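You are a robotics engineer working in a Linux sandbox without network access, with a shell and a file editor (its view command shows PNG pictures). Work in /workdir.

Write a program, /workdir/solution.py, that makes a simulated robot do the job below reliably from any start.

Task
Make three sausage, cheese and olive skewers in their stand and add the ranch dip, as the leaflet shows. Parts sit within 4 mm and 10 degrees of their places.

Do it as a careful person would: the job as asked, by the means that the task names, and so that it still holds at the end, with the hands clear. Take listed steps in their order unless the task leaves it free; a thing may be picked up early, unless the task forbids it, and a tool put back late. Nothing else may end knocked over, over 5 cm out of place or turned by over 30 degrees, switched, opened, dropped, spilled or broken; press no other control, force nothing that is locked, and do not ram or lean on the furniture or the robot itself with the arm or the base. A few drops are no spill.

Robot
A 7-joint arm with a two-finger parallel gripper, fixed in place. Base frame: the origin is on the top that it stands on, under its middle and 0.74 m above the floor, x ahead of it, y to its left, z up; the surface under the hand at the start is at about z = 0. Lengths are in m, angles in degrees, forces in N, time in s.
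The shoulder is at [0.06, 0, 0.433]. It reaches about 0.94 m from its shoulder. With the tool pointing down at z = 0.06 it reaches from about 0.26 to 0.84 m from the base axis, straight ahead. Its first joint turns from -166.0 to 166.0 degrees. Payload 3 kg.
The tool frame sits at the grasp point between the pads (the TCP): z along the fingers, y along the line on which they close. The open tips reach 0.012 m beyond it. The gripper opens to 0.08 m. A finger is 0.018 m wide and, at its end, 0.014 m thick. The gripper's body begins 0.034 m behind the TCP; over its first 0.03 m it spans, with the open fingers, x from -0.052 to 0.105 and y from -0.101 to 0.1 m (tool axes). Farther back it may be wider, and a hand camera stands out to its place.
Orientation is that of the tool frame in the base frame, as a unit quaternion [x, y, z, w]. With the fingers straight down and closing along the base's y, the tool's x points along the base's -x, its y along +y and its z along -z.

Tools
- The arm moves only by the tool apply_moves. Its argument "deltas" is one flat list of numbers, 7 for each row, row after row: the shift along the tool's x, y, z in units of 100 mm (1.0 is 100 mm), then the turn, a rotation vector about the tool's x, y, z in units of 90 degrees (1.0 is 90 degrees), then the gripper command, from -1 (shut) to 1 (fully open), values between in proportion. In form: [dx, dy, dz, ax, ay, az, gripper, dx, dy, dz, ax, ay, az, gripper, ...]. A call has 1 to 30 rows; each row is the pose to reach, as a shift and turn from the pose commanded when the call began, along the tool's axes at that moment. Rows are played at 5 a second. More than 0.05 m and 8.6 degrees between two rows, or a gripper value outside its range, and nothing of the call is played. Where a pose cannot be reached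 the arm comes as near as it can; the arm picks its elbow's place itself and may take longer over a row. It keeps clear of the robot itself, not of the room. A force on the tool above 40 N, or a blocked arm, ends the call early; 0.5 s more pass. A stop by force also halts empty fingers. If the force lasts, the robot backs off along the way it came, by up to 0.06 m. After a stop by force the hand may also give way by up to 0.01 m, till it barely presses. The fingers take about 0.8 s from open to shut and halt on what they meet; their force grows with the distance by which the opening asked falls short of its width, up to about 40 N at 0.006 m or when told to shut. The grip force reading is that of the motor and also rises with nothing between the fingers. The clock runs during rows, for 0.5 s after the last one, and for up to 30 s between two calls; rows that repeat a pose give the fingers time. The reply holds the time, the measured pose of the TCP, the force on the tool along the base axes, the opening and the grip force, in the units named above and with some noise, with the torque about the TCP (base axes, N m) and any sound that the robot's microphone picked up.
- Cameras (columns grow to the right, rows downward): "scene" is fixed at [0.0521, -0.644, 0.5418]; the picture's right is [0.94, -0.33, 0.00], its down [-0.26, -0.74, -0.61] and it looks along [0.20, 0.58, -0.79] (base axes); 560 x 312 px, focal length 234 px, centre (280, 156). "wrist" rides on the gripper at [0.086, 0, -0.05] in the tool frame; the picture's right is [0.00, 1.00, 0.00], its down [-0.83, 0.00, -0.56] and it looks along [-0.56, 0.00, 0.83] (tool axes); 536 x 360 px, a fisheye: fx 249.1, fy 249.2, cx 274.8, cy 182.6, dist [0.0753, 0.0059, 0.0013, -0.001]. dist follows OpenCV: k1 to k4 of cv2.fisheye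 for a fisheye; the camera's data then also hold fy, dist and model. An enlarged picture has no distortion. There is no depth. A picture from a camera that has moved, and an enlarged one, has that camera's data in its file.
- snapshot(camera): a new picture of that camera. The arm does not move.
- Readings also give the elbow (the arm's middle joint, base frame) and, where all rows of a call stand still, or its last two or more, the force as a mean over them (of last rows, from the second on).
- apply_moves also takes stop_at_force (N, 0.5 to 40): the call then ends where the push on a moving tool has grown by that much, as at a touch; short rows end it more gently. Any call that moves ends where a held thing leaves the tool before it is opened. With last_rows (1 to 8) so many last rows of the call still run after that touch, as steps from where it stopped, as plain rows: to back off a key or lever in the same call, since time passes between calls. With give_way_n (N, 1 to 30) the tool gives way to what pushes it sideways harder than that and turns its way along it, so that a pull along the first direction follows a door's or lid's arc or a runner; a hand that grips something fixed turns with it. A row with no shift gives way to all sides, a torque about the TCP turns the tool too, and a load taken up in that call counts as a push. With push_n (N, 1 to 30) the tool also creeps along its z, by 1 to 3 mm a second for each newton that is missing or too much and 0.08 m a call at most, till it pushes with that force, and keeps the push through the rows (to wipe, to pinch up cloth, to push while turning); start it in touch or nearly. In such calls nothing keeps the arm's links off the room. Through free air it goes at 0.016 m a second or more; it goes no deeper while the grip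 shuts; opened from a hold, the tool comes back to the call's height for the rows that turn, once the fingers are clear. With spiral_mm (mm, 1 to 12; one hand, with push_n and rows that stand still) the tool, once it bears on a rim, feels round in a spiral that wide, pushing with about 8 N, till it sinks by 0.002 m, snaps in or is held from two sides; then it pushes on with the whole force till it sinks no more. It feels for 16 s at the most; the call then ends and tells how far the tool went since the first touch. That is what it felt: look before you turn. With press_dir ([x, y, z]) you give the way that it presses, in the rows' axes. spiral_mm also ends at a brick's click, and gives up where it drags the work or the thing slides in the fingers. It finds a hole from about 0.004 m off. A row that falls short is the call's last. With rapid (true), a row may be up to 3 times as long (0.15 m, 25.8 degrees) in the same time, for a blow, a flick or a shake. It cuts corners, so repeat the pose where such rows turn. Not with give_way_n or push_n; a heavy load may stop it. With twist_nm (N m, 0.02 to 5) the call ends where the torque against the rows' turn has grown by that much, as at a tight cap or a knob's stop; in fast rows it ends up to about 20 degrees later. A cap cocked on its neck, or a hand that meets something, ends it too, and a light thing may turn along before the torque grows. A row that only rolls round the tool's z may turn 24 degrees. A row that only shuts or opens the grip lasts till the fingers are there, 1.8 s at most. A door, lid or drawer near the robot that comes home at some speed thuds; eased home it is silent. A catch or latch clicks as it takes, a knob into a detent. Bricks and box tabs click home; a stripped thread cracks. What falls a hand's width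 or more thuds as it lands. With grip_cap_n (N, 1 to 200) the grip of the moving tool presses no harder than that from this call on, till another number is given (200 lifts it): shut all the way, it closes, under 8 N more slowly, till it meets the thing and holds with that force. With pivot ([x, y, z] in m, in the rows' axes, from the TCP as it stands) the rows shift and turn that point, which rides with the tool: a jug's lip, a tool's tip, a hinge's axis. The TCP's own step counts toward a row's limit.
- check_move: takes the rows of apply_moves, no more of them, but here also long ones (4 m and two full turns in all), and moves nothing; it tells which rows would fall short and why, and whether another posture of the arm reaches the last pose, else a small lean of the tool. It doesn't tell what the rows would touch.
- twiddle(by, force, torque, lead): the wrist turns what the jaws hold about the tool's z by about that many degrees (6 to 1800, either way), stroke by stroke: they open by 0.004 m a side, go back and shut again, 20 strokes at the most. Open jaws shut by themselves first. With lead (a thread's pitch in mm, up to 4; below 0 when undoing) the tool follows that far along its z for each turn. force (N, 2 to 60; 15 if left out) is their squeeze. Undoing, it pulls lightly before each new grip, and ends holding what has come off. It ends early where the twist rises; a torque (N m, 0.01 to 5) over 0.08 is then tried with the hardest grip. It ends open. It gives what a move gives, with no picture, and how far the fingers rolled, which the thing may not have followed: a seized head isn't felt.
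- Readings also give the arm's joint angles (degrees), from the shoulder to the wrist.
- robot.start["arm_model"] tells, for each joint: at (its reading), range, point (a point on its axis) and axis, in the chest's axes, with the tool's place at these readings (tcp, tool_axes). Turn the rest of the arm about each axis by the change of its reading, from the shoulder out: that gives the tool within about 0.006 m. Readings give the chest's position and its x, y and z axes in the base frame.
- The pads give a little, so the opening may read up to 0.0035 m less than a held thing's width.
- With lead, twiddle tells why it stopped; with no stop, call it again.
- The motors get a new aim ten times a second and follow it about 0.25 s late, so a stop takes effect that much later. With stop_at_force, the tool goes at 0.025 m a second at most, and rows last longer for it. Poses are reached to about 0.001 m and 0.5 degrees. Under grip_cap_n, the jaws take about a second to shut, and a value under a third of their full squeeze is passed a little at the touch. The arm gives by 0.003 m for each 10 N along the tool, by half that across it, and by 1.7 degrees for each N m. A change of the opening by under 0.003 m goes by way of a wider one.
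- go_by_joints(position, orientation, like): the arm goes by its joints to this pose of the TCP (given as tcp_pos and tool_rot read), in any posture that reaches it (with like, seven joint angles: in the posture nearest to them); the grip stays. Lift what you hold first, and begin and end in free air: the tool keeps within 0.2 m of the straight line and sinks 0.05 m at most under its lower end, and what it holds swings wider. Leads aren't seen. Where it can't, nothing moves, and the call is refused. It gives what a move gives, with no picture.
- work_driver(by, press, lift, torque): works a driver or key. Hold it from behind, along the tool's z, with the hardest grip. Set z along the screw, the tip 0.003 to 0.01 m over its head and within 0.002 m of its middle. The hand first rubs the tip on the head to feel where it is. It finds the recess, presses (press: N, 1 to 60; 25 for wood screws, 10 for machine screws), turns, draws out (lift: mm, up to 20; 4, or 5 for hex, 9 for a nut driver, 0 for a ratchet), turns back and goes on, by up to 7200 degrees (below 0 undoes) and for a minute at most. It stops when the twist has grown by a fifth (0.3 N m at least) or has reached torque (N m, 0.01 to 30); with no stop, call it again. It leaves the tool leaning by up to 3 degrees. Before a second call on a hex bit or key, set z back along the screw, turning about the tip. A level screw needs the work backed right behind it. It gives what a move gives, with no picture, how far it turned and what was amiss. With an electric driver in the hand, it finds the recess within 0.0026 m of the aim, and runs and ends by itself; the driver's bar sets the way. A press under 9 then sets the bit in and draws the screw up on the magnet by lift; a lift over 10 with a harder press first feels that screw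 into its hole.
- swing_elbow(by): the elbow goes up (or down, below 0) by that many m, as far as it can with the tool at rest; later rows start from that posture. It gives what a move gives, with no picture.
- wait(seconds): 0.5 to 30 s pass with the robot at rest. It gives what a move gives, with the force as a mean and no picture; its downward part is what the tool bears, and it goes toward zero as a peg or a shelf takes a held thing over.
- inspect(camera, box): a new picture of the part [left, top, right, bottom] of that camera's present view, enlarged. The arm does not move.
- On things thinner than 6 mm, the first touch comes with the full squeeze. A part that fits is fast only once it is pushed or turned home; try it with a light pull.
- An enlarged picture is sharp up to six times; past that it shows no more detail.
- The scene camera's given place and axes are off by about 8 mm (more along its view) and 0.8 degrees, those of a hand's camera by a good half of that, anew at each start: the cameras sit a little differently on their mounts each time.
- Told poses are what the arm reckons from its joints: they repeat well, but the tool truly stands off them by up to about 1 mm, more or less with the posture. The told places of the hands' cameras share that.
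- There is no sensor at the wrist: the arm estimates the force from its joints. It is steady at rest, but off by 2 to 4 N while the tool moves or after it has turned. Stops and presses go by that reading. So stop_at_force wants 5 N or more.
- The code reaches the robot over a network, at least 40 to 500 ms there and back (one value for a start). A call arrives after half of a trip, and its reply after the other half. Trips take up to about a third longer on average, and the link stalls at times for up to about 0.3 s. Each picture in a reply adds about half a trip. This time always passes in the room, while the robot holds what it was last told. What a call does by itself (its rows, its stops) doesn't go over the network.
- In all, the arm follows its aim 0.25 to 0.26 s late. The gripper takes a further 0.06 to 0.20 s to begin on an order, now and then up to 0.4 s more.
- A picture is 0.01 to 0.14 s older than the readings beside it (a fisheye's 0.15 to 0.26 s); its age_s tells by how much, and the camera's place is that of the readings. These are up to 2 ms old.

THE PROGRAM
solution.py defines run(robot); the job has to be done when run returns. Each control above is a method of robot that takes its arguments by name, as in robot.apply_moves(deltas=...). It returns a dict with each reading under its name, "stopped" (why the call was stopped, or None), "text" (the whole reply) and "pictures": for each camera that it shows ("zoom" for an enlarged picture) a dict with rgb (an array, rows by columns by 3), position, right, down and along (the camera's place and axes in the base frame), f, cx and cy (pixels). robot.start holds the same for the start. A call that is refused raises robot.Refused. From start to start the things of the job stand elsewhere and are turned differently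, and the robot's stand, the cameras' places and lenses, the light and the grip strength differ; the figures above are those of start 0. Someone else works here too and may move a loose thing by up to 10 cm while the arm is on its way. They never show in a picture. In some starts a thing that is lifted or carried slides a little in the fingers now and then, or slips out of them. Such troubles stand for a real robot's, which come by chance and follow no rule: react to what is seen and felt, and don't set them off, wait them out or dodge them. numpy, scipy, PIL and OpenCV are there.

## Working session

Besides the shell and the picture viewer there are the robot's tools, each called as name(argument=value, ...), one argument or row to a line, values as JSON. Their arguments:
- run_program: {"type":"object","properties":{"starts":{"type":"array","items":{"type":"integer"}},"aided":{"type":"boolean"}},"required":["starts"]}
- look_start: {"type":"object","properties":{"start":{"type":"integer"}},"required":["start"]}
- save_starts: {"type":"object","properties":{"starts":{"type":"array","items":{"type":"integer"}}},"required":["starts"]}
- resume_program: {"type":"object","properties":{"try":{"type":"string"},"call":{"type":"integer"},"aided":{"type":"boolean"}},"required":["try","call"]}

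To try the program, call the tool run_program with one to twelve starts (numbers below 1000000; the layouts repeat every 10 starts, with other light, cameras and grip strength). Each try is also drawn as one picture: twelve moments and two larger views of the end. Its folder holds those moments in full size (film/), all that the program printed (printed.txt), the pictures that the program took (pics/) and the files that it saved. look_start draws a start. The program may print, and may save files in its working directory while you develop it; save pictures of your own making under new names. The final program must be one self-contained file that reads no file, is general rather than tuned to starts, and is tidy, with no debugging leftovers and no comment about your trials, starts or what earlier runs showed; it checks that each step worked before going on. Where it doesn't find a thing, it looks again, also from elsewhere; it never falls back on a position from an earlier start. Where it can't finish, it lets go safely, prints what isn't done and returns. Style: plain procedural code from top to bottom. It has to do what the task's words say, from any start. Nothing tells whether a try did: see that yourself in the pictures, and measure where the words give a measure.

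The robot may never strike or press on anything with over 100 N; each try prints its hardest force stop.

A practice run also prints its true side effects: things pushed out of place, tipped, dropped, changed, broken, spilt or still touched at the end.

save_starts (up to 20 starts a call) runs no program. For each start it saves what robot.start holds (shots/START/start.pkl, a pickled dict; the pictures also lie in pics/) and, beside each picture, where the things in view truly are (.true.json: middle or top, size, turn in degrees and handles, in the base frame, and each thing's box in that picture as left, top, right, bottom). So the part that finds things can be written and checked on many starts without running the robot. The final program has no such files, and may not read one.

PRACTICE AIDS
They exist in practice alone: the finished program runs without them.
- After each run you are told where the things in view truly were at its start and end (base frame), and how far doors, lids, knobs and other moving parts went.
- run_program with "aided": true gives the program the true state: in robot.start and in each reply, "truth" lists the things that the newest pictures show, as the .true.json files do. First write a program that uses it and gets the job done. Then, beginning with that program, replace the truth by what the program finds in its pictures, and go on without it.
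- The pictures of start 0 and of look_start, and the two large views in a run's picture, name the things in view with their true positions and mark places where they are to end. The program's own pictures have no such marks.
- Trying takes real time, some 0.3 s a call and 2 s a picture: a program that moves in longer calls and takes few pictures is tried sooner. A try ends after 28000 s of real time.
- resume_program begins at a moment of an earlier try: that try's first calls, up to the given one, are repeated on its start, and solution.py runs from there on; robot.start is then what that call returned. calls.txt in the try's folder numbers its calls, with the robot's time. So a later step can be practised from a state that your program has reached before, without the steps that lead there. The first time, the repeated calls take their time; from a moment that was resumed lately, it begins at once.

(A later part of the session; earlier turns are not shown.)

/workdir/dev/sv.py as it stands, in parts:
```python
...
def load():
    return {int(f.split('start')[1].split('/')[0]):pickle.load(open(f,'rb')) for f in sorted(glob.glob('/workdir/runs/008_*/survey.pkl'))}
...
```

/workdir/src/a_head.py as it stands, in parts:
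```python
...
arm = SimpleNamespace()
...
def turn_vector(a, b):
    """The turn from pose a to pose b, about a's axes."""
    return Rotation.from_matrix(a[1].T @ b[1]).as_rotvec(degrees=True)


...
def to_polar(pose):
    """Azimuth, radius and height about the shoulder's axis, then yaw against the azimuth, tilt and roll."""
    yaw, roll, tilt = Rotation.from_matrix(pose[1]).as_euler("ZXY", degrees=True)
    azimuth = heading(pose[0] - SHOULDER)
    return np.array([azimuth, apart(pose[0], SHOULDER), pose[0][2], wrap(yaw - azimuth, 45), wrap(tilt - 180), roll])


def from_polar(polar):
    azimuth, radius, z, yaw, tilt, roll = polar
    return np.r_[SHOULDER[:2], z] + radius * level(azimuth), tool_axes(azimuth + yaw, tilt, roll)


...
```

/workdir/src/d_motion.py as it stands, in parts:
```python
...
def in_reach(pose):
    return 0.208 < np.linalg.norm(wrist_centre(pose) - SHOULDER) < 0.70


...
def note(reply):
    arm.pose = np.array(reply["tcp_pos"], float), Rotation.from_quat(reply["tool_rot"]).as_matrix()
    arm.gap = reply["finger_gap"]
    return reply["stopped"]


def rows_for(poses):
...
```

run_program(
  starts=[20,21,22,23,24],
  aided=true,
)

```text
start 20: the program ran to its end; ended at 773 s after 418 calls; force stops 0; side effects: none; picture: runs/012_start20/film.png
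truly, at the start (base frame, m): skewer stand middle [0.335, -0.388, 0.015], turned -177.0 degrees; sausage slice middle [0.065, -0.387, 0.008], turned 5.0 degrees; cheese cube middle [0.41, -0.269, 0.01], turned -85.0 degrees; green olive middle [0.335, -0.586, 0.012], turned 163.0 degrees; steel pick middle [0.155, -0.249, 0.058], turned -82.0 degrees; sausage slice middle [0.373, -0.107, 0.015], turned 78.0 degrees; cheese cube middle [0.106, -0.452, 0.01], turned 40.0 degrees; green olive middle [0.135, -0.175, 0.012], turned -4.0 degrees; steel pick middle [0.16, -0.289, 0.058], turned -82.0 degrees; sausage slice middle [0.436, -0.144, 0.008], turned -41.0 degrees; cheese cube middle [0.281, -0.194, 0.01], turned -26.0 degrees; green olive middle [0.286, -0.277, 0.012], turned 100.0 degrees; steel pick middle [0.166, -0.328, 0.058], turned -82.0 degrees; ranch pot middle [0.18, -0.564, 0.02], turned 29.0 degrees; pick rest middle [0.162, -0.289, 0.013], turned -82.0 degrees; narrow tasting plate middle [0.34, -0.512, 0.004], turned -90.0 degrees
truly, at the end (base frame, m): skewer stand middle [0.334, -0.389, 0.015], turned -177.0 degrees; sausage slice middle [0.42, -0.384, 0.038], turned 8.0 degrees; cheese cube middle [0.419, -0.384, 0.056], turned -89.0 degrees; green olive middle [0.364, -0.388, 0.078], turned -84.0 degrees; steel pick middle [0.31, -0.392, 0.061], turned -120.0 degrees; sausage slice middle [0.31, -0.391, 0.038], turned -54.0 degrees; cheese cube middle [0.31, -0.391, 0.056], turned 94.0 degrees; green olive middle [0.309, -0.392, 0.078], turned -90.0 degrees; steel pick middle [0.364, -0.387, 0.061], turned 4.0 degrees; sausage slice middle [0.365, -0.387, 0.038], turned -82.0 degrees; cheese cube middle [0.365, -0.387, 0.056], turned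 -177.0 degrees; green olive middle [0.42, -0.385, 0.078], turned 119.0 degrees; ranch pot middle [0.251, -0.394, 0.028], turned 92.0 degrees; pick rest middle [0.162, -0.288, 0.013], turned -82.0 degrees; narrow tasting plate middle [0.34, -0.512, 0.004], turned -90.0 degrees; skewer leaflet middle [0.576, -0.305, 0.133], turned -92.0 degrees
 yaw -102 tilt 0.7 err [ 0.6 -0.6 -1.3] true yaw -90.0 tilt 1
[386 713s] fit#256 measure_held olive hand s=0.72 at [-0.0003 -0.0004  0.0084] d=0.0 yaw -102 tilt 0.7 err [ 0.6 -0.6 -1.3] true yaw -90.0 tilt 1
[387 717s] settle miss [0.1 0.  0.1]
[390 726s] LET GO olive [ 0.3091 -0.3919  0.0777] tcp z 0.085
[392 728s] fit#257 is_seated olive s=0.68 at [ 0.31   -0.3932  0.0772] d=1.7 yaw -177 tilt 0.2 err [ 1.  -1.2 -0.8] true yaw -90.0 tilt 0
[396 732s] fit#259 measure_piece pot s=0.62 at [ 0.1807 -0.5643  0.0189] d=0.0 yaw 0 tilt 0.0 err [ 0.7 -0.3 -1.1] true yaw 29.0 tilt 0
[396 732s] GRASPS pot [ 0.181 -0.564  0.019] 40 [[300.0, -10.0, 0.0], [315.0, -10.0, 0.0]]
[400 738s] fit#260 take pot s=0.50 at [ 0.1808 -0.5645  0.0183] d=0.7 yaw 0 tilt 0.0 err [ 0.8 -0.5 -1.7] true yaw 29.0 tilt 0
[400 738s] fit#261 take pot s=0.45 at [ 0.1807 -0.5643  0.0183] d=0.2 yaw 0 tilt 0.0 err [ 0.7 -0.3 -1.7] true yaw 29.0 tilt 0
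[404 747s] fit#262 measure_held pot hand s=0.38 at [ 0.0007 -0.0011  0.0215] d=3.0 yaw -60 tilt 0.3 err [ 1.  -3.2 -2.9] true yaw 29.0 tilt 1
[404 747s] fit#263 measure_held pot hand s=0.38 at [ 0.0004 -0.0012  0.0217] d=3.3 yaw -60 tilt 0.3 err [ 1.  -3.5 -3. ] true yaw 29.0 tilt 1
[404 747s] fit#264 measure_held pot hand s=0.38 at [ 0.0004 -0.0012  0.0217] d=0.4 yaw -60 tilt 0.1 err [ 0.9 -3.5 -3. ] true yaw 29.0 tilt 1
[408 753s] fit#265 measure_block stand s=0.76 at [ 0.3344 -0.3897  0.0137] d=0.7 yaw -177 tilt 0.0 err [-0.6 -0.7 -1.3] true yaw -177.0 tilt 0
[408 753s] OVER [0.083  0.0005] [-64.503, 0.437, 0.096, 67.874, -10.338, 0.385] [-92.0, 30.6, 20.8, 146.6, -6.6, 2.5, -70.8]
[409 753s] fit#266 measure_opening recess s=0.33 at [ 0.2515 -0.3944  0.0287] d=0.3 yaw -177 tilt 0.0 
[410 753s] fit#267 measure_held pot hand s=0.35 at [ 0.0008 -0.0011  0.0215] d=0.4 yaw 3 tilt 0.3 err [ 2.7 -1.2 -3.3] true yaw 92.0 tilt 1
[410 753s] fit#268 measure_held pot hand s=0.38 at [ 0.0014 -0.0005  0.0207] d=1.6 yaw 3 tilt 1.3 err [ 2.  -0.6 -2.6] true yaw 92.0 tilt 1
[410 753s] fit#269 measure_held pot hand s=0.38 at [ 0.0014 -0.0005  0.0207] d=1.2 yaw 3 tilt 1.3 err [ 2.  -0.6 -2.6] true yaw 92.0 tilt 1
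[412 759s] settle miss [ 0.3 -0.4 -0.2]
[414 765s] LET GO pot [ 0.2528 -0.3941  0.0269] tcp z 0.0464
[416 767s] fit#270 is_seated pot s=0.43 at [ 0.2503 -0.3944  0.0266] d=1.2 yaw -177 tilt 0.8 err [-0.7 -0.4 -1.4] true yaw 92.0 tilt 0
The three skewers and the dip are in the stand.
[418 773s] cpu 165 joints [-122.2, -0.5, 57.4, 151.6, 24.8, 25.9, -90.3]

start 21: the program ran to its end; ended at 236 s after 191 calls; force stops 0; side effects: none; picture: runs/012_start21/film.png
truly, at the start (base frame, m): skewer stand middle [0.456, 0.004, 0.015], turned -45.0 degrees; sausage slice middle [0.221, 0.049, 0.015], turned -38.0 degrees; cheese cube middle [0.368, -0.004, 0.01], turned -29.0 degrees; green olive middle [0.492, -0.262, 0.012], turned -114.0 degrees; steel pick middle [0.282, -0.09, 0.058], turned -57.0 degrees; sausage slice middle [0.472, 0.131, 0.008], turned -59.0 degrees; cheese cube middle [0.381, 0.231, 0.01], turned 73.0 degrees; green olive middle [0.386, -0.091, 0.012], turned -8.0 degrees; steel pick middle [0.304, -0.123, 0.058], turned -57.0 degrees; sausage slice middle [0.423, 0.174, 0.008], turned 90.0 degrees; cheese cube middle [0.582, 0.053, 0.01], turned 145.0 degrees; green olive middle [0.594, -0.015, 0.012], turned 21.0 degrees; steel pick middle [0.326, -0.157, 0.058], turned -57.0 degrees; ranch pot middle [0.432, -0.212, 0.02], turned -149.0 degrees; pick rest middle [0.306, -0.122, 0.013], turned -57.0 degrees; narrow tasting plate middle [0.602, -0.122, 0.004], turned -45.0 degrees
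truly, at the end (base frame, m): skewer stand middle [0.456, 0.004, 0.015], turned -45.0 degrees; sausage slice middle [0.221, 0.049, 0.015], turned -38.0 degrees; cheese cube middle [0.368, -0.004, 0.01], turned -29.0 degrees; green olive middle [0.492, -0.262, 0.012], turned -114.0 degrees; steel pick middle [0.199, -0.165, 0.002], turned -99.0 degrees; sausage slice middle [0.472, 0.131, 0.008], turned -59.0 degrees; cheese cube middle [0.381, 0.231, 0.01], turned 73.0 degrees; green olive middle [0.386, -0.091, 0.012], turned -8.0 degrees; steel pick middle [0.433, 0.025, 0.061], turned -15.0 degrees; sausage slice middle [0.423, 0.174, 0.008], turned 90.0 degrees; cheese cube middle [0.582, 0.053, 0.01], turned 145.0 degrees; green olive middle [0.594, -0.015, 0.012], turned 21.0 degrees; steel pick middle [0.394, 0.065, 0.061], turned 45.0 degrees; ranch pot middle [0.432, -0.212, 0.02], turned -149.0 degrees; pick rest middle [0.306, -0.122, 0.013], turned -56.0 degrees; long tasting plate middle [0.268, 0.115, 0.004], turned -51.0 degrees
 (row 1: the arm would meet the robot's body; short by 0.005 m and 0.0 degrees; another posture of the arm reaches the last pose) [-57.5, 6.7, 26.2, 173.9, -34.3, 11.5, 14.4]
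[173 216s]   check: would fall short: row 1 (row 1: the arm would meet the robot's body; short by 0.005 m and 0.0 degrees; another posture of the arm reaches the last pose) [-57.5, 6.7, 26.2, 173.9, -34.3, 11.5, 14.4]
[174 216s]   check: would fall short: row 1 (row 1: the arm would meet the robot's body; short by 0.005 m and 0.0 degrees; another posture of the arm reaches the last pose) [-57.5, 6.7, 26.2, 173.9, -34.3, 11.5, 14.4]
[175 216s]   check: would fall short: row 1 (row 1: the arm would meet the robot's body; short by 0.005 m and 0.0 degrees; another posture of the arm reaches the last pose) [-57.5, 6.7, 26.2, 173.9, -34.3, 11.5, 14.4]
Trying again: there is no room to put the pick in its place.
[177 218s]   check: would fall short: row 1 (row 1: the arm would meet the robot's body; short by 0.005 m and 0.0 degrees; another posture of the arm reaches the last pose) [-57.5, 6.7, 26.2, 173.9, -34.3, 11.5, 14.4]
[178 218s]   check: would fall short: row 1 (row 1: the arm would meet the robot's body; short by 0.005 m and 0.0 degrees; another posture of the arm reaches the last pose) [-57.5, 6.7, 26.2, 173.9, -34.3, 11.5, 14.4]
[179 218s]   check: would fall short: row 1 (row 1: the arm would meet the robot's body; short by 0.005 m and 0.0 degrees; another posture of the arm reaches the last pose) [-57.5, 6.7, 26.2, 173.9, -34.3, 11.5, 14.4]
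[180 218s]   check: would fall short: row 1 (row 1: the arm would meet the robot's body; short by 0.005 m and 0.0 degrees; another posture of the arm reaches the last pose) [-57.5, 6.7, 26.2, 173.9, -34.3, 11.5, 14.4]
[181 218s]   check: would fall short: row 1 (row 1: the arm would meet the robot's body; short by 0.005 m and 0.0 degrees; another posture of the arm reaches the last pose) [-57.5, 6.7, 26.2, 173.9, -34.3, 11.5, 14.4]
[182 218s]   check: would fall short: row 1 (row 1: the arm would meet the robot's body; short by 0.005 m and 0.0 degrees; another posture of the arm reaches the last pose) [-57.5, 6.7, 26.2, 173.9, -34.3, 11.5, 14.4]
Trying again: there is no room to put the pick in its place.
Stopped: a pick could not be put in its place.
[189 230s] LET GO pick [ 0.2544 -0.173   0.0522] tcp z 0.0863
Not in place: 1 pick, 3 sausage, 3 cheese, 3 olive, 1 pot.
[191 236s] cpu 83 joints [-13.0, -28.9, -33.5, 173.2, -29.8, 44.6, -6.6]

start 22: the program ran to its end; ended at 790 s after 433 calls; force stops 0; side effects: none; picture: runs/012_start22/film.png
truly, at the start (base frame, m): skewer stand middle [0.387, -0.317, 0.015], turned -90.0 degrees; sausage slice middle [0.14, -0.171, 0.008], turned 16.0 degrees; cheese cube middle [0.295, -0.351, 0.01], turned -64.0 degrees; green olive middle [0.128, -0.312, 0.012], turned 88.0 degrees; steel pick middle [0.195, -0.274, 0.058], turned -97.0 degrees; sausage slice middle [0.251, -0.111, 0.015], turned -129.0 degrees; cheese cube middle [0.256, -0.434, 0.01], turned 72.0 degrees; green olive middle [0.434, -0.48, 0.019], turned -174.0 degrees; steel pick middle [0.19, -0.313, 0.058], turned -97.0 degrees; sausage slice middle [0.293, -0.279, 0.008], turned -5.0 degrees; cheese cube middle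 [0.267, -0.163, 0.017], turned -176.0 degrees; green olive middle [0.393, -0.459, 0.01], turned 3.0 degrees; steel pick middle [0.185, -0.353, 0.058], turned -97.0 degrees; ranch pot middle [0.273, -0.601, 0.02], turned -125.0 degrees; narrow tasting plate middle [0.34, -0.512, 0.004], turned -90.0 degrees; pick rest middle [0.192, -0.313, 0.013], turned -97.0 degrees
truly, at the end (base frame, m): skewer stand middle [0.386, -0.317, 0.015], turned -90.0 degrees; sausage slice middle [0.386, -0.342, 0.038], turned -120.0 degrees; cheese cube middle [0.386, -0.232, 0.056], turned 179.0 degrees; green olive middle [0.386, -0.343, 0.078], turned 149.0 degrees; sausage slice middle [0.385, -0.287, 0.038], turned 67.0 degrees; cheese cube middle [0.385, -0.342, 0.056], turned -177.0 degrees; green olive middle [0.385, -0.287, 0.078], turned 82.0 degrees; steel pick middle [0.385, -0.287, 0.061], turned 0.0 degrees; sausage slice middle [0.386, -0.232, 0.038], turned -21.0 degrees; cheese cube middle [0.386, -0.286, 0.056], turned 90.0 degrees; green olive middle [0.387, -0.233, 0.078], turned -31.0 degrees; steel pick middle [0.386, -0.232, 0.061], turned 0.0 degrees; ranch pot middle [0.386, -0.399, 0.028], turned 115.0 degrees; skewer leaflet middle [0.57, -0.297, 0.133], turned -92.0 degrees; narrow tasting plate middle [0.34, -0.512, 0.004], turned -90.0 degrees; pick rest middle [0.192, -0.313, 0.013], turned -97.0 degrees
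 0.1 err [-0.1  1.5 -0.6] true yaw 149.0 tilt 0
[402 727s] fit#269 measure_held olive hand s=0.71 at [0.0005 0.0007 0.0069] d=0.0 yaw 45 tilt 0.1 err [-0.1  1.5 -0.6] true yaw 149.0 tilt 0
[403 732s] settle miss [ 0.3 -0.3  0.2]
[406 741s] LET GO olive [ 0.3857 -0.3421  0.0777] tcp z 0.0831
[408 743s] fit#270 is_seated olive s=0.66 at [ 0.3862 -0.3423  0.0769] d=0.6 yaw -90 tilt 0.1 err [ 0.2  0.7 -1.1] true yaw 149.0 tilt 0
[412 749s] fit#272 measure_piece pot s=0.65 at [ 0.2736 -0.5998  0.0187] d=0.0 yaw 0 tilt 0.0 err [ 0.6  1.2 -1.3] true yaw -125.0 tilt 0
[412 749s] GRASPS pot [ 0.274 -0.6    0.019] 40 [[345.0, 10.0, 0.0], [330.0, 10.0, 0.0]]
[416 755s] fit#273 take pot s=0.63 at [ 0.2737 -0.5999  0.0185] d=0.2 yaw 0 tilt 0.0 err [ 0.7  1.1 -1.5] true yaw -125.0 tilt 0
[416 755s] fit#274 take pot s=0.62 at [ 0.2737 -0.6     0.0185] d=0.0 yaw 0 tilt 0.0 err [ 0.7  1.  -1.5] true yaw -125.0 tilt 0
[420 764s] fit#275 measure_held pot hand s=0.43 at [-0.0031  0.0006  0.0199] d=0.9 yaw -15 tilt 1.8 err [ 0.5  0.6 -2.1] true yaw -125.0 tilt 0
[420 764s] fit#276 measure_held pot hand s=0.46 at [-0.0039  0.0005  0.0201] d=1.6 yaw -15 tilt 1.4 err [ 1.2  0.4 -2.4] true yaw -125.0 tilt 0
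[420 764s] fit#277 measure_held pot hand s=0.44 at [-0.0031  0.0005  0.0199] d=0.0 yaw -15 tilt 1.8 err [ 0.5  0.6 -2.1] true yaw -125.0 tilt 0
[424 772s] fit#278 measure_block stand s=0.61 at [ 0.3858 -0.3161  0.0141] d=0.7 yaw -90 tilt 0.0 err [-0.2  0.9 -0.9] true yaw -90.0 tilt 0
[424 772s] OVER [0.083  0.0001] [-50.871, 0.515, 0.095, -83.863, 11.512, 1.322] [-9.2, 44.8, -39.9, 124.0, 70.7, 40.9, 31.0]
[425 772s] fit#279 measure_opening recess s=0.39 at [ 0.3861 -0.3992  0.0291] d=0.2 yaw -90 tilt 0.0 
[426 772s] fit#280 measure_held pot hand s=0.43 at [-0.0032  0.0006  0.0199] d=0.1 yaw -135 tilt 1.0 err [-0.2  0.3 -1.9] true yaw 115.0 tilt 2
[426 772s] fit#281 measure_held pot hand s=0.43 at [-0.0032  0.0006  0.0199] d=0.1 yaw -135 tilt 1.0 err [-0.2  0.3 -1.9] true yaw 115.0 tilt 2
[426 772s] fit#282 measure_held pot hand s=0.43 at [-0.0032  0.0006  0.0199] d=0.0 yaw -135 tilt 1.0 err [-0.2  0.3 -1.9] true yaw 115.0 tilt 2
[427 777s] settle miss [-0.  -0.4  0.4]
[429 782s] LET GO pot [ 0.3864 -0.3995  0.0267] tcp z 0.0468
[431 784s] fit#283 is_seated pot s=0.56 at [ 0.3863 -0.3979  0.0262] d=1.6 yaw -90 tilt 0.2 err [ 0.3  1.1 -1.8] true yaw 115.0 tilt 0
The three skewers and the dip are in the stand.
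[433 790s] cpu 201 joints [8.4, 24.9, -61.6, 130.9, 46.3, 47.6, 48.3]

start 23: the program ran to its end; ended at 848 s after 988 calls; force stops 0; side effects: none; picture: runs/012_start23/film.png
truly, at the start (base frame, m): skewer stand middle [0.441, 0.045, 0.015], turned 50.0 degrees; sausage slice middle [0.241, 0.024, 0.015], turned -77.0 degrees; cheese cube middle [0.544, -0.059, 0.01], turned -79.0 degrees; green olive middle [0.482, -0.336, 0.012], turned -126.0 degrees; steel pick middle [0.291, -0.098, 0.058], turned -30.0 degrees; sausage slice middle [0.42, 0.185, 0.008], turned -148.0 degrees; cheese cube middle [0.566, -0.018, 0.01], turned -168.0 degrees; green olive middle [0.499, -0.014, 0.012], turned -146.0 degrees; steel pick middle [0.325, -0.118, 0.058], turned -30.0 degrees; sausage slice middle [0.376, 0.13, 0.015], turned 158.0 degrees; cheese cube middle [0.283, 0.089, 0.017], turned 100.0 degrees; green olive middle [0.507, -0.106, 0.012], turned 168.0 degrees; steel pick middle [0.36, -0.138, 0.058], turned -30.0 degrees; ranch pot middle [0.354, -0.254, 0.02], turned 26.0 degrees; skewer leaflet middle [0.639, 0.186, 0.133], turned -45.0 degrees; brass thumb screw middle [0.262, 0.297, 0.024], turned 135.0 degrees
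truly, at the end (base frame, m): green olive middle [0.482, -0.336, 0.012], turned -126.0 degrees; ranch pot middle [0.354, -0.254, 0.02], turned 26.0 degrees; narrow tasting plate middle [0.602, -0.122, 0.004], turned -45.0 degrees; pick rest middle [0.326, -0.116, 0.013], turned -30.0 degrees
2.6, 50.3, -4.2, 95.6, 158.4, -31.6, -88.9]
[976 837s]   check: would fall short: row 7, 8, 9, 10, 11, 12, 13, 14, 15, 16, 17, 18 (row 7: joint 5, 6 at its end (1 is at the shoulder); short by 0.004 m and 8.0 degrees; anothe [-22.6, 50.3, -4.2, 95.6, 158.4, -31.6, -88.9]
[977 837s]   check: would fall short: row 3, 4, 5, 6, 7, 8, 9, 10, 11 (row 3: joint 5, 6 at its end (1 is at the shoulder); short by 0.004 m and 4.0 degrees; another posture of the [-22.6, 50.3, -4.2, 95.6, 158.4, -31.6, -88.9]
[978 837s]   check: would fall short: row 8, 9, 10, 11, 12, 13, 14, 15, 16, 17, 18, 19, 20 (row 8: joint 5, 6 at its end (1 is at the shoulder); short by 0.004 m and 8.0 degrees; a [-22.6, 50.3, -4.2, 95.6, 158.4, -31.6, -88.9]
[979 837s]   check: would fall short: row 2, 3, 4, 5, 6, 7, 8, 9 (row 2: joint 5, 6 at its end (1 is at the shoulder); short by 0.003 m and 3.0 degrees; another posture of the arm  [-22.6, 50.3, -4.2, 95.6, 158.4, -31.6, -88.9]
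[980 837s]   check: would fall short: row 2, 3, 4, 5, 6, 7 (row 2: joint 5, 6 at its end (1 is at the shoulder); short by 0.013 m and 9.0 degrees; another posture of the arm reache [-22.6, 50.3, -4.2, 95.6, 158.4, -31.6, -88.9]
[981 837s]   check: would fall short: row 9, 10, 11, 12, 13, 14, 15, 16, 17, 18, 19, 20, 21, 22 (row 9: joint 5, 6 at its end (1 is at the shoulder); short by 0.003 m and 8.0 degre [-22.6, 50.3, -4.2, 95.6, 158.4, -31.6, -88.9]
[982 837s]   check: would fall short: row 1, 2, 3, 4, 5, 6, 7 (row 1: joint 5, 6 at its end (1 is at the shoulder); short by 0.004 m and 2.0 degrees; another posture of the arm rea [-22.6, 50.3, -4.2, 95.6, 158.4, -31.6, -88.9]
[983 837s]   check: would fall short: row 10, 11, 12, 13, 14, 15, 16, 17, 18, 19, 20, 21, 22, 23, 24 (row 10: joint 5, 6 at its end (1 is at the shoulder); short by 0.003 m and 8.0 [-22.6, 50.3, -4.2, 95.6, 158.4, -31.6, -88.9]
[984 837s]   check: would fall short: row 1, 2, 3, 4, 5, 6, 7 (row 1: joint 5, 6 at its end (1 is at the shoulder); short by 0.005 m and 3.0 degrees; another posture of the arm rea [-22.6, 50.3, -4.2, 95.6, 158.4, -31.6, -88.9]
Trying again: there is no room to grasp the olive.
Stopped: a olive could not be put in its place.
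Trying again: the hand did not get where it should (out of reach).
Trying again: the hand did not get where it should (out of reach).
Trying again: the hand did not get where it should (out of reach).
Not in place: 1 olive, 1 pot.
[988 848s] cpu 256 joints [-21.0, 40.5, -6.9, 101.4, 162.1, -32.8, -93.1]

start 24: the program ran to its end; ended at 655 s after 339 calls; force stops 0; side effects: none; picture: runs/012_start24/film.png
truly, at the start (base frame, m): skewer stand middle [0.338, -0.334, 0.015], turned -97.0 degrees; sausage slice middle [0.097, -0.293, 0.008], turned 157.0 degrees; cheese cube middle [0.442, -0.09, 0.01], turned 36.0 degrees; green olive middle [0.203, -0.468, 0.012], turned 146.0 degrees; steel pick middle [0.164, -0.247, 0.058], turned -90.0 degrees; sausage slice middle [0.43, -0.23, 0.008], turned -98.0 degrees; cheese cube middle [0.442, -0.377, 0.01], turned 145.0 degrees; green olive middle [0.23, -0.281, 0.012], turned -120.0 degrees; steel pick middle [0.164, -0.287, 0.058], turned -90.0 degrees; sausage slice middle [0.261, -0.105, 0.015], turned 169.0 degrees; cheese cube middle [0.185, -0.174, 0.017], turned -155.0 degrees; green olive middle [0.391, -0.611, 0.012], turned -167.0 degrees; steel pick middle [0.164, -0.327, 0.058], turned -90.0 degrees; ranch pot middle [0.14, -0.557, 0.02], turned -168.0 degrees; skewer leaflet middle [0.583, -0.306, 0.133], turned -90.0 degrees; long tasting plate middle [0.262, -0.116, 0.004], turned -88.0 degrees
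truly, at the end (base frame, m): skewer stand middle [0.338, -0.335, 0.015], turned -96.0 degrees; sausage slice middle [0.335, -0.361, 0.038], turned 106.0 degrees; cheese cube middle [0.409, -0.15, 0.01], turned 97.0 degrees; green olive middle [0.203, -0.468, 0.012], turned 146.0 degrees; steel pick middle [0.335, -0.361, 0.061], turned -118.0 degrees; sausage slice middle [0.347, -0.251, 0.038], turned -136.0 degrees; cheese cube middle [0.347, -0.251, 0.056], turned 175.0 degrees; green olive middle [0.23, -0.281, 0.012], turned -120.0 degrees; steel pick middle [0.341, -0.305, 0.061], turned -81.0 degrees; sausage slice middle [0.341, -0.306, 0.038], turned 72.0 degrees; cheese cube middle [0.341, -0.306, 0.056], turned -7.0 degrees; green olive middle [0.391, -0.611, 0.012], turned -167.0 degrees; steel pick middle [0.346, -0.251, 0.061], turned -6.0 degrees; ranch pot middle [0.14, -0.557, 0.02], turned -168.0 degrees; brass thumb screw middle [0.395, 0.025, 0.024], turned 90.0 degrees; long tasting plate middle [0.262, -0.116, 0.004], turned -88.0 degrees
 30.6, 33.8, 125.1, 148.4, -32.8, -108.5]
[322 619s]   check: would fall short: row 6, 7, 8, 9, 10, 11, 12, 13, 14, 15, 16 (row 6: joint 5, 6 at its end (1 is at the shoulder); short by 0.011 m and 2.0 degrees; another pos [-39.2, 30.6, 33.8, 125.1, 148.4, -32.8, -108.5]
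[323 619s]   check: would fall short: row 11, 12, 13, 14, 15, 16, 17, 18, 19, 20, 21, 22, 23, 24 (row 11: joint 5, 6, 7 at its end (1 is at the shoulder); short by 0.007 m and 3.0  [-39.2, 30.6, 33.8, 125.1, 148.4, -32.8, -108.5]
Trying again: there is no room to put the cheese in its place.
[324 619s]   check: would fall short: row 6, 7, 8, 9, 10, 11, 12, 13, 14, 15, 16 (row 6: joint 5, 6 at its end (1 is at the shoulder); short by 0.011 m and 2.0 degrees; another pos [-39.2, 30.6, 33.8, 125.1, 148.4, -32.8, -108.5]
[325 619s]   check: would fall short: row 6, 7, 8, 9, 10, 11, 12, 13, 14, 15, 16 (row 6: joint 5, 6 at its end (1 is at the shoulder); short by 0.011 m and 2.0 degrees; another pos [-39.2, 30.6, 33.8, 125.1, 148.4, -32.8, -108.5]
[326 619s]   check: would fall short: row 11, 12, 13, 14, 15, 16, 17, 18, 19, 20, 21, 22, 23, 24 (row 11: joint 5, 6, 7 at its end (1 is at the shoulder); short by 0.007 m and 3.0  [-39.2, 30.6, 33.8, 125.1, 148.4, -32.8, -108.5]
Trying again: there is no room to put the cheese in its place.
[327 619s]   check: would fall short: row 6, 7, 8, 9, 10, 11, 12, 13, 14, 15, 16 (row 6: joint 5, 6 at its end (1 is at the shoulder); short by 0.011 m and 2.0 degrees; another pos [-39.2, 30.6, 33.8, 125.1, 148.4, -32.8, -108.5]
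[328 619s]   check: would fall short: row 6, 7, 8, 9, 10, 11, 12, 13, 14, 15, 16 (row 6: joint 5, 6 at its end (1 is at the shoulder); short by 0.011 m and 2.0 degrees; another pos [-39.2, 30.6, 33.8, 125.1, 148.4, -32.8, -108.5]
[329 619s]   check: would fall short: row 11, 12, 13, 14, 15, 16, 17, 18, 19, 20, 21, 22, 23, 24 (row 11: joint 5, 6, 7 at its end (1 is at the shoulder); short by 0.007 m and 3.0  [-39.2, 30.6, 33.8, 125.1, 148.4, -32.8, -108.5]
Trying again: there is no room to put the cheese in its place.
Stopped: a cheese could not be put in its place.
[335 646s] LET GO cheese [ 0.4097 -0.149   0.0102] tcp z 0.0165
Trying again: the hand did not get where it should (out of reach).
Trying again: the hand did not get where it should (out of reach).
Trying again: the hand did not get where it should (out of reach).
Not in place: 1 cheese, 3 olive, 1 pot.
[339 654s] cpu 142 joints [-44.2, 20.3, 25.0, 128.4, 164.8, -32.6, -194.7]
```

```bash
cd /workdir
for s in 20 21 22 23 24; do echo == $s; grep -v "fit#\|settle" runs/012_start$s/printed.txt | grep -v "check:" | grep "OVER\|Trying\|stop:" | cut -c1-150 | uniq | head -24; done
```

```text
== 20
[52 132s] OVER [-0.085   0.0009] [-46.955, 0.526, 0.14, 34.537, -8.856, 0.272] [-54.5, 27.6, 7.4, 134.8, 10.3, 11.0, -45.7]
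[77 174s] OVER [-0.03  0.  ] [-51.802, 0.493, 0.142, 53.978, 0.341, 0.121] [-54.7, 24.3, 2.4, 137.2, -3.7, 18.8, -51.2]
[84 187s]   stop: stopped in row 22: the force on the tool changed by as much as was ask [0.3639, -0.3866, 0.0937] F [0.2, -0.9, -1.5] gap 0.0028
[104 219s] OVER [ 0.025  -0.0001] [-57.392, 0.463, 0.14, 45.089, -7.713, 0.139] [-44.4, 22.5, -8.0, 143.0, 42.9, 11.9, -81.2]
[111 230s]   stop: stopped in row 7: the force on the tool changed by as much as was aske [0.3103, -0.3895, 0.1156] F [0.3, -0.1, -1.5] gap 0.0028
[113 250s]   stop: stopped in row 4: the force on the tool changed by as much as was aske [0.3101, -0.3898, 0.0921] F [-0.2, -0.4, 1.8] gap 0.0028
[132 284s] OVER [-0.085   0.0355] [-46.821, 0.527, 0.164, 19.295, -10.357, 0.174] [-35.4, 24.2, -8.1, 135.7, 30.6, 12.0, -44.5]
[162 335s] OVER [-0.03    0.0341] [-51.811, 0.493, 0.164, 10.134, -10.115, -0.448] [-41.1, 20.8, -6.7, 143.0, 25.0, 6.8, -30.1]
[192 389s] OVER [0.025  0.0361] [-57.431, 0.463, 0.164, 15.742, 0.336, 0.24] [-50.4, 18.0, -6.0, 143.3, 6.0, 19.2, -20.1]
[222 436s] OVER [-0.085   0.0181] [-46.957, 0.526, 0.164, 5.203, -9.375, -0.109] [-43.5, 23.5, -2.4, 137.2, 8.7, 10.1, -12.3]
[256 494s] OVER [-0.03    0.0182] [-51.68, 0.492, 0.166, -34.673, 10.714, 0.179] [-27.7, 24.8, -23.8, 130.8, 26.8, 38.3, 13.2]
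[287 545s] OVER [0.025  0.0199] [-57.604, 0.463, 0.164, 60.603, -11.137, 0.053] [-68.9, 17.9, 12.0, 145.5, 27.8, 13.0, -87.5]
[318 596s] OVER [-0.085  -0.0003] [-46.971, 0.526, 0.165, 20.507, -10.043, -0.113] [-44.8, 23.5, -0.5, 136.8, 17.9, 10.8, -36.2]
[348 650s] OVER [-0.03   -0.0001] [-52.089, 0.492, 0.166, 85.081, -19.933, 0.35] [-101.1, 28.8, 42.1, 137.9, 2.7, 22.3, -97.8]
[378 704s] OVER [0.025 0.   ] [-57.844, 0.467, 0.167, -44.005, 30.496, 0.894] [-58.6, 25.8, -5.0, 125.0, 25.6, 56.6, 18.5]
[408 753s] OVER [0.083  0.0005] [-64.503, 0.437, 0.096, 67.874, -10.338, 0.385] [-92.0, 30.6, 20.8, 146.6, -6.6, 2.5, -70.8]
== 21
[52 124s] OVER [-0.085   0.0007] [10.687, 0.343, 0.141, 34.234, 0.935, 0.138] [-19.8, 13.8, 20.8, 161.3, -39.8, 8.5, -4.9]
[58 134s]   stop: stopped in row 21: the force on the tool changed by as much as was ask [0.3969, 0.0637, 0.0932] F [-0.8, 0.8, 0.7] gap 0.0029
[78 164s] OVER [-0.03   -0.0001] [4.013, 0.374, 0.14, -18.805, 9.878, 0.338] [-26.9, 16.9, 26.0, 152.9, -12.8, 21.9, 25.8]
Trying again: there is no room to put the pick in its place.
== 22
[52 124s] OVER [-0.085   0.0005] [-35.349, 0.399, 0.14, 35.578, 0.229, 0.115] [-54.4, 17.2, 14.0, 153.4, -22.5, 10.9, -19.0]
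[58 136s]   stop: stopped in row 22: the force on the tool changed by as much as was ask [0.3861, -0.2324, 0.0926] F [1.4, 1.1, 0.5] gap 0.0031
[78 166s] OVER [-0.03    0.0005] [-41.335, 0.435, 0.141, 41.106, -0.229, 0.115] [-61.8, 20.3, 16.0, 147.4, -22.3, 14.0, -24.8]
[84 177s]   stop: stopped in row 21: the force on the tool changed by as much as was ask [0.3857, -0.2872, 0.0927] F [0.0, 0.0, -2.1] gap 0.0031
[104 207s] OVER [ 0.025  -0.0001] [-46.335, 0.473, 0.141, 46.332, 2.521, 0.115] [-66.9, 24.2, 17.3, 138.8, -25.0, 21.4, -27.3]
[111 219s]   stop: stopped in row 21: the force on the tool changed by as much as was ask [0.3855, -0.3425, 0.0943] F [1.0, 1.3, 1.2] gap 0.0027
[130 248s] OVER [-0.085   0.0316] [-35.395, 0.398, 0.164, -9.346, -10.081, -0.071] [-33.3, 12.7, -8.3, 159.1, -31.8, -2.1, 35.3]
[162 306s] OVER [-0.03    0.0337] [-41.453, 0.432, 0.165, -3.271, -10.249, 0.122] [-30.9, 15.2, -5.8, 154.4, 20.6, 0.4, -12.1]
[193 358s] OVER [0.025  0.0274] [-46.601, 0.471, 0.167, -103.028, 30.142, 0.015] [-25.7, 21.8, -25.7, 137.4, 70.6, 41.7, 37.7]
[223 410s] OVER [-0.085   0.0176] [-35.276, 0.398, 0.165, -56.119, -8.533, -1.277] [23.6, 19.4, -46.9, 155.9, 32.5, 10.5, 37.9]
[253 458s] OVER [-0.03    0.0202] [-41.148, 0.432, 0.163, -49.336, 0.403, -0.569] [-5.9, 18.0, -30.0, 147.9, 27.8, 19.3, 29.3]
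[283 508s] OVER [0.025  0.0211] [-46.659, 0.471, 0.164, 46.543, 0.459, 0.343] [-30.9, 19.3, -13.7, 141.6, 12.4, 20.7, -55.5]
[334 608s] OVER [-0.085  -0.0003] [-35.769, 0.401, 0.165, 96.05, -20.198, 0.393] [-15.0, 14.2, -22.1, 148.4, 52.3, 32.7, -145.0]
[345 627s]   stop: stopped in row 16: the force on the tool changed by as much as was ask [0.3862, -0.2345, 0.0837] F [-0.4, -1.3, -0.5] gap 0.0201
[364 666s] OVER [-0.03   -0.0004] [-41.379, 0.433, 0.169, -18.264, -19.998, -0.622] [-9.3, 22.9, -16.1, 138.9, 116.9, -6.7, -81.6]
[394 717s] OVER [ 0.025 -0.   ] [-46.62, 0.473, 0.165, 91.715, -20.148, 0.491] [-35.6, 20.5, -13.2, 136.7, 47.5, 34.4, -135.3]
[424 772s] OVER [0.083  0.0001] [-50.871, 0.515, 0.095, -83.863, 11.512, 1.322] [-9.2, 44.8, -39.9, 124.0, 70.7, 40.9, 31.0]
== 23
[52 123s] OVER [-0.085   0.0007] [-3.667, 0.327, 0.141, 8.596, 1.145, 0.049] [-4.0, 10.5, -0.1, 166.2, -2.3, 4.5, -6.8]
[57 133s]   stop: stopped in row 21: the force on the tool changed by as much as was ask [0.3869, -0.0201, 0.0947] F [1.5, -0.9, 0.5] gap 0.0029
[77 161s] OVER [-0.03   -0.0001] [3.462, 0.364, 0.142, 46.081, 0.872, 0.024] [-3.0, 13.2, 3.9, 159.9, -11.8, 7.7, -37.0]
[83 172s]   stop: stopped in row 21: the force on the tool changed by as much as was ask [0.4226, 0.0221, 0.0949] F [-1.9, 2.3, 0.3] gap 0.0029
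[103 202s] OVER [ 0.025 -0.   ] [9.191, 0.403, 0.142, 25.523, 11.397, 0.076] [34.7, 19.0, -21.7, 147.2, 6.6, 26.0, -27.6]
[108 214s]   stop: stopped in row 22: the force on the tool changed by as much as was ask [0.458, 0.065, 0.0938] F [-1.1, -0.7, 1.0] gap 0.0029
[127 244s] OVER [-0.085   0.0352] [-3.542, 0.327, 0.164, 8.701, 0.234, -0.104] [10.6, 4.7, -12.2, 167.8, 6.2, 7.9, -13.0]
[157 297s] OVER [-0.03    0.0317] [3.382, 0.363, 0.166, 76.521, -19.886, -0.289] [-74.6, 23.3, 62.8, 163.1, -6.1, 6.9, -87.5]
[187 345s] OVER [0.025  0.0356] [9.137, 0.402, 0.164, -4.1, -9.866, -0.32] [15.6, 12.7, -5.1, 160.1, 3.0, -2.5, 2.6]
[220 397s] OVER [-0.085   0.0192] [-3.744, 0.326, 0.164, 53.187, 1.112, -0.497] [0.9, 4.6, -5.4, 167.9, -5.7, 7.8, -48.1]
[254 454s] OVER [-0.03   0.019] [3.174, 0.361, 0.165, 49.27, -8.968, 1.081] [-37.3, 10.3, 40.1, 164.1, 18.9, 3.2, -69.3]
[284 501s] OVER [0.025 0.016] [9.161, 0.403, 0.167, 40.145, 10.65, 0.725] [7.0, 12.6, 2.5, 149.0, -14.7, 27.9, -26.2]
Trying again: the olive is not where it was.
[323 576s] OVER [-0.085   0.0003] [-3.63, 0.327, 0.165, 53.999, -9.846, 0.186] [-64.5, 9.9, 59.1, 170.2, 17.6, -0.7, -74.1]
[351 636s] OVER [-0.03    0.0064] [3.619, 0.361, 0.164, -88.594, -20.139, 0.013] [17.0, 29.2, 5.9, 131.7, 136.7, -33.2, -33.2]
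Trying again: there is no room to grasp the olive.
Trying again: the hand did not get where it should (out of reach).
== 24
[52 137s] OVER [-0.085   0.0002] [-40.98, 0.382, 0.142, 33.529, -0.557, 0.266] [-55.5, 15.1, 10.4, 157.3, -15.6, 7.8, -22.6]
[58 152s]   stop: stopped in row 22: the force on the tool changed by as much as was ask [0.3492, -0.2504, 0.0938] F [-0.7, 1.5, 0.4] gap 0.0029
[78 185s] OVER [-0.03   -0.0001] [-47.144, 0.414, 0.14, -35.314, -0.658, 0.119] [-45.4, 17.6, -1.4, 152.1, 0.6, 9.7, 35.1]
[83 197s]   stop: stopped in row 23: the force on the tool changed by as much as was ask [0.3415, -0.3043, 0.092] F [1.0, -0.4, 0.8] gap 0.0029
[103 233s] OVER [0.025  0.0005] [-52.54, 0.452, 0.141, -29.421, 11.536, 0.323] [-54.9, 22.2, 1.5, 138.2, 10.3, 30.1, 19.1]
[109 243s]   stop: stopped in row 7: the force on the tool changed by as much as was aske [0.3347, -0.3599, 0.1158] F [-0.2, 1.6, 1.0] gap 0.0029
[130 298s] OVER [-0.085   0.0321] [-41.056, 0.381, 0.164, -11.152, 0.103, -0.05] [-44.1, 9.9, 2.5, 158.5, -2.6, 11.7, 13.1]
[160 356s] OVER [-0.03    0.0331] [-47.4, 0.415, 0.165, -3.488, 9.642, 0.241] [-36.6, 14.7, -9.9, 146.2, 7.2, 29.3, -2.2]
[193 418s] OVER [0.025  0.0352] [-52.624, 0.453, 0.164, 1.545, -0.261, 0.252] [-57.5, 16.6, 4.2, 145.8, -3.0, 17.4, 0.4]
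[223 472s] OVER [-0.085   0.0188] [-41.374, 0.381, 0.165, 94.8, -11.499, 0.382] [-105.8, 19.0, 53.7, 157.0, -16.1, 15.8, -90.8]
[258 550s] OVER [-0.03    0.0175] [-47.304, 0.413, 0.167, -47.903, -20.494, 1.272] [-6.3, 29.1, -29.7, 129.6, 164.8, -14.6, -101.7]
Trying again: there is no room to put the cheese in its place.
Trying again: the hand did not get where it should (out of reach).
```

```bash
cd /workdir; ls shots | head -3; python3 - <<'E'
import pickle,glob,numpy as np
for f in sorted(glob.glob('shots/*/start.pkl'))[:2]:
    s=pickle.load(open(f,'rb'))
    print(f,[k for k in s])
    m=s['arm_model']; print(m if f.endswith('/0/start.pkl') else '')
    print({k:s[k] for k in s if k.startswith(('chest','joint','elbow','tcp'))})
E
```

```text
0
1
10
shots/0/start.pkl ['stopped', 'text', 'clock', 'tcp_pos', 'tool_rot', 'force', 'moment', 'finger_gap', 'grip_force', 'joint angles', 'elbow', 'chest position', 'chest axes', 'pictures', 'arm_model']
{'at': [-53.28, -3.68, -0.95, 146.54, -0.12, 37.12, -54.18], 'range': [[-164.0, 164.0], [-99.0, 99.0], [-164.0, 164.0], [6.0, 174.0], [-164.0, 164.0], [-33.0, 179.0], [-209.0, 119.0]], 'point': [[0.06, 0.0, 0.0], [0.06, 0.0, 0.0], [0.0479, 0.0162, 0.3154], [0.096, -0.0506, 0.3207], [0.2702, -0.2919, 0.0644], [0.2702, -0.2919, 0.0644], [0.3218, -0.3632, -0.0426]], 'axis': [[0.0, 0.0, 1.0], [0.8016, 0.5979, 0.0], [-0.0383, 0.0514, 0.9979], [0.8113, 0.5846, 0.0011], [0.3536, -0.4893, -0.7972], [0.8103, 0.586, -0.0002], [-0.0001, -0.0003, -1.0]], 'slides': [False, False, False, False, False, False, False], 'tcp': [0.3218, -0.3632, -0.1426], 'tool_axes': [[-1.0, -0.001, 0.0001], [-0.001, 1.0, -0.0003], [-0.0001, -0.0003, -1.0]]}
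{'tcp_pos': [0.3218, -0.3631, 0.2902], 'joint angles': [-53.3, -3.7, -0.9, 146.5, -0.1, 37.1, -54.2], 'elbow': [0.0958, -0.0511, 0.754], 'chest position': [0.0001, -0.0, 0.433], 'chest axes': [[1.0, 0.0004, 0.0], [-0.0004, 1.0, 0.0], [0.0, 0.0, 1.0]]}
shots/1/start.pkl ['stopped', 'text', 'clock', 'tcp_pos', 'tool_rot', 'force', 'moment', 'finger_gap', 'grip_force', 'joint angles', 'elbow', 'chest position', 'chest axes', 'pictures', 'arm_model']

{'tcp_pos': [0.4405, 0.1783, 0.3161], 'joint angles': [23.2, -11.5, 1.9, 150.5, 0.6, 40.9, 24.7], 'elbow': [0.0761, 0.0098, 0.759], 'chest position': [-0.0, -0.0001, 0.4328], 'chest axes': [[1.0, 0.0, 0.0], [0.0, 1.0, 0.0], [0.0, 0.0, 1.0]]}
```

```bash
cd /workdir; cp solution.py dev/sol_012.py; cat > dev/x_posture.py <<'E'
import pickle
def run(robot):
    arm.robot, arm.load, arm.opening, arm.squeeze = robot, None, 0.08, 15
    r=robot.wait(seconds=0.5); note(r); arm.aim=arm.pose
    rng=np.random.default_rng(int(abs(r['tcp_pos'][0])*1e4)); L=[]; q=[r['joint angles']]
    az0=-60 if r['tcp_pos'][1]<-0.1 else 0
    def call(poses):
        r=robot.apply_moves(deltas=rows_for(poses)); note(r)
        L.append(('rows',arm.aim,poses,q[0],r['joint angles'],arm.pose,r['stopped'])); q[0]=r['joint angles']
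        short=r['stopped'] or np.linalg.norm(arm.pose[0]-poses[-1][0])>0.004 or np.linalg.norm(turn_vector(arm.pose,poses[-1]))>2
        arm.aim=arm.pose if short else poses[-1]
        return short
    for k in range(26):
        while True:
            end=np.array([az0+rng.uniform(-25,25),rng.uniform(0.27,0.42),rng.uniform(0.19,0.24),rng.uniform(-100,190),rng.choice([-25,-20,-10,0,10,20,30]),0])
            if in_reach(from_polar(end)): break
        start=to_polar(arm.aim); n=int(np.ceil(np.abs((end-start)/(4,0.03,0.03,6,6,6)).max()))
        path=[from_polar(start+(end-start)*(i+1)/n) for i in range(n)]
        short=False
        for i in range(0,n,12):
            short=call(path[i:i+12]+[path[i:i+12][-1]]*2)
            if short: break
        print(k,np.round(end,2),q[0],'SHORT' if short else '')
        if short or abs(q[0][4])>100:
            home=from_polar([az0,0.4,0.33,0,10,0]); t=robot.wait(seconds=0.5)['clock']
            try:
                r=robot.go_by_joints(position=[float(v) for v in home[0]],orientation=[float(v) for v in Rotation.from_matrix(home[1]).as_quat()],like=[az0,0,0,135,0,50,az0])
                print('  joints',r['joint angles'],round(r['clock']-t,1),r['stopped'],r['text'][:100].replace('\n',' ')); note(r); arm.aim=arm.pose; q[0]=r['joint angles']
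            except robot.Refused as e: print('  refused',e)
        elif abs(q[0][2])>25 and k%2:
            t=robot.wait(seconds=0.5)['clock']
            try:
                r=robot.swing_elbow(by=0.2); p=arm.pose; note(r)
                print('  swing',r['joint angles'],round(r['clock']-t,1),r['stopped'],np.round(arm.pose[0]-p[0],4),r['text'][:100].replace('\n',' ')); arm.aim=arm.pose; q[0]=r['joint angles']
            except robot.Refused as e: print('  refused',e)
    pickle.dump((robot.start['arm_model'],robot.start['chest position'],L),open('log.pkl','wb'))
E
cat src/a_head.py src/b_shapes.py src/c_vision.py src/d_motion.py dev/x_posture.py > solution.py
```

```text
(no output)
```

run_program(
  starts=[0],
  aided=true,
)

```text
start 0: the program crashed; ended at 41 s after 15 calls; force stops 0; side effects: none; picture: runs/013_start0/film.png
truly, at the start (base frame, m): skewer stand middle [0.335, -0.388, 0.015], turned -177.0 degrees; sausage slice middle [0.065, -0.387, 0.008], turned 5.0 degrees; cheese cube middle [0.41, -0.269, 0.01], turned -85.0 degrees; green olive middle [0.335, -0.586, 0.012], turned 163.0 degrees; steel pick middle [0.155, -0.249, 0.058], turned -82.0 degrees; sausage slice middle [0.373, -0.107, 0.015], turned 78.0 degrees; cheese cube middle [0.106, -0.452, 0.01], turned 40.0 degrees; green olive middle [0.135, -0.175, 0.012], turned -4.0 degrees; steel pick middle [0.16, -0.289, 0.058], turned -82.0 degrees; sausage slice middle [0.436, -0.144, 0.008], turned -41.0 degrees; cheese cube middle [0.281, -0.194, 0.01], turned -26.0 degrees; green olive middle [0.286, -0.277, 0.012], turned 100.0 degrees; steel pick middle [0.166, -0.328, 0.058], turned -82.0 degrees; ranch pot middle [0.18, -0.564, 0.02],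 turned 29.0 degrees; narrow tasting plate middle [0.34, -0.512, 0.004], turned -90.0 degrees; skewer leaflet middle [0.576, -0.305, 0.133], turned -92.0 degrees
truly, at the end (base frame, m): skewer stand middle [0.335, -0.388, 0.015], turned -177.0 degrees; sausage slice middle [0.065, -0.387, 0.008], turned 5.0 degrees; cheese cube middle [0.41, -0.269, 0.01], turned -85.0 degrees; green olive middle [0.335, -0.586, 0.012], turned 163.0 degrees; steel pick middle [0.155, -0.249, 0.058], turned -82.0 degrees; cheese cube middle [0.106, -0.452, 0.01], turned 40.0 degrees; green olive middle [0.135, -0.175, 0.012], turned -4.0 degrees; steel pick middle [0.16, -0.289, 0.058], turned -82.0 degrees; cheese cube middle [0.281, -0.194, 0.01], turned -26.0 degrees; green olive middle [0.286, -0.277, 0.012], turned 100.0 degrees; steel pick middle [0.166, -0.328, 0.058], turned -82.0 degrees; ranch pot middle [0.18, -0.564, 0.02], turned 29.0 degrees; pick rest middle [0.162, -0.289, 0.013], turned -82.0 degrees; narrow tasting plate middle [0.34, -0.512, 0.004], turned -90.0 degrees; long tasting plate middle [0.305, -0.105, 0.004], turned -90.0 degrees; pin cap middle [0.176, 0.001, 0.016], turned 180.0 degrees
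0 [-70.71   0.39   0.2  -55.53   0.     0.  ] [-60.5, 2.3, -9.9, 158.1, 1.1, 19.5, 54.8] 
1 [-66.36   0.39   0.19 120.83   0.     0.  ] [-66.6, 4.7, 0.2, 158.4, -0.4, 16.9, -120.3] 
2 [-67.22   0.4    0.2  158.91 -10.     0.  ] [-78.5, 6.9, 10.3, 150.0, 4.2, 32.6, -163.4] 
3 [-59.84   0.38   0.21 -56.08 -25.     0.  ] [-3.8, 24.6, -37.7, 136.2, 151.3, -20.7, -75.6] 
  joints [-108.7, -17.3, 48.6, 145.6, 14.7, 57.1, -11.7] 4.6 None clock: 34.7 tcp_pos: [0.26, -0.3467, 0.33] tool_rot: [0.498, 0.863, 0.043, -0.076] force: [-2.7, -4.
4 [-70.63   0.35   0.21 100.54  30.     0.  ] [-116.5, -2.1, 52.8, 160.6, -59.2, 33.5, -39.4] 
Traceback (most recent call last):
  File "solution.py", line 710, in run
    short=call(path[i:i+12]+[path[i:i+12][-1]]*2)
  File "solution.py", line 697, in call
    r=robot.apply_moves(deltas=rows_for(poses)); note(r)
Refused: row 1 steps farther than a row can; nothing moved
```

```bash
cd /workdir; sed -i 's/(4,0.03,0.03,6,6,6)/(2.5,0.03,0.03,5,3.5,5)/; s/like=\[az0,0,0,135,0,50,az0\]/like=[az0,-10,0,140,0,50,0]/; s/range(26)/range(22)/' dev/x_posture.py; cat src/a_head.py src/b_shapes.py src/c_vision.py src/d_motion.py dev/x_posture.py > solution.py
```

```text
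(no output)
```

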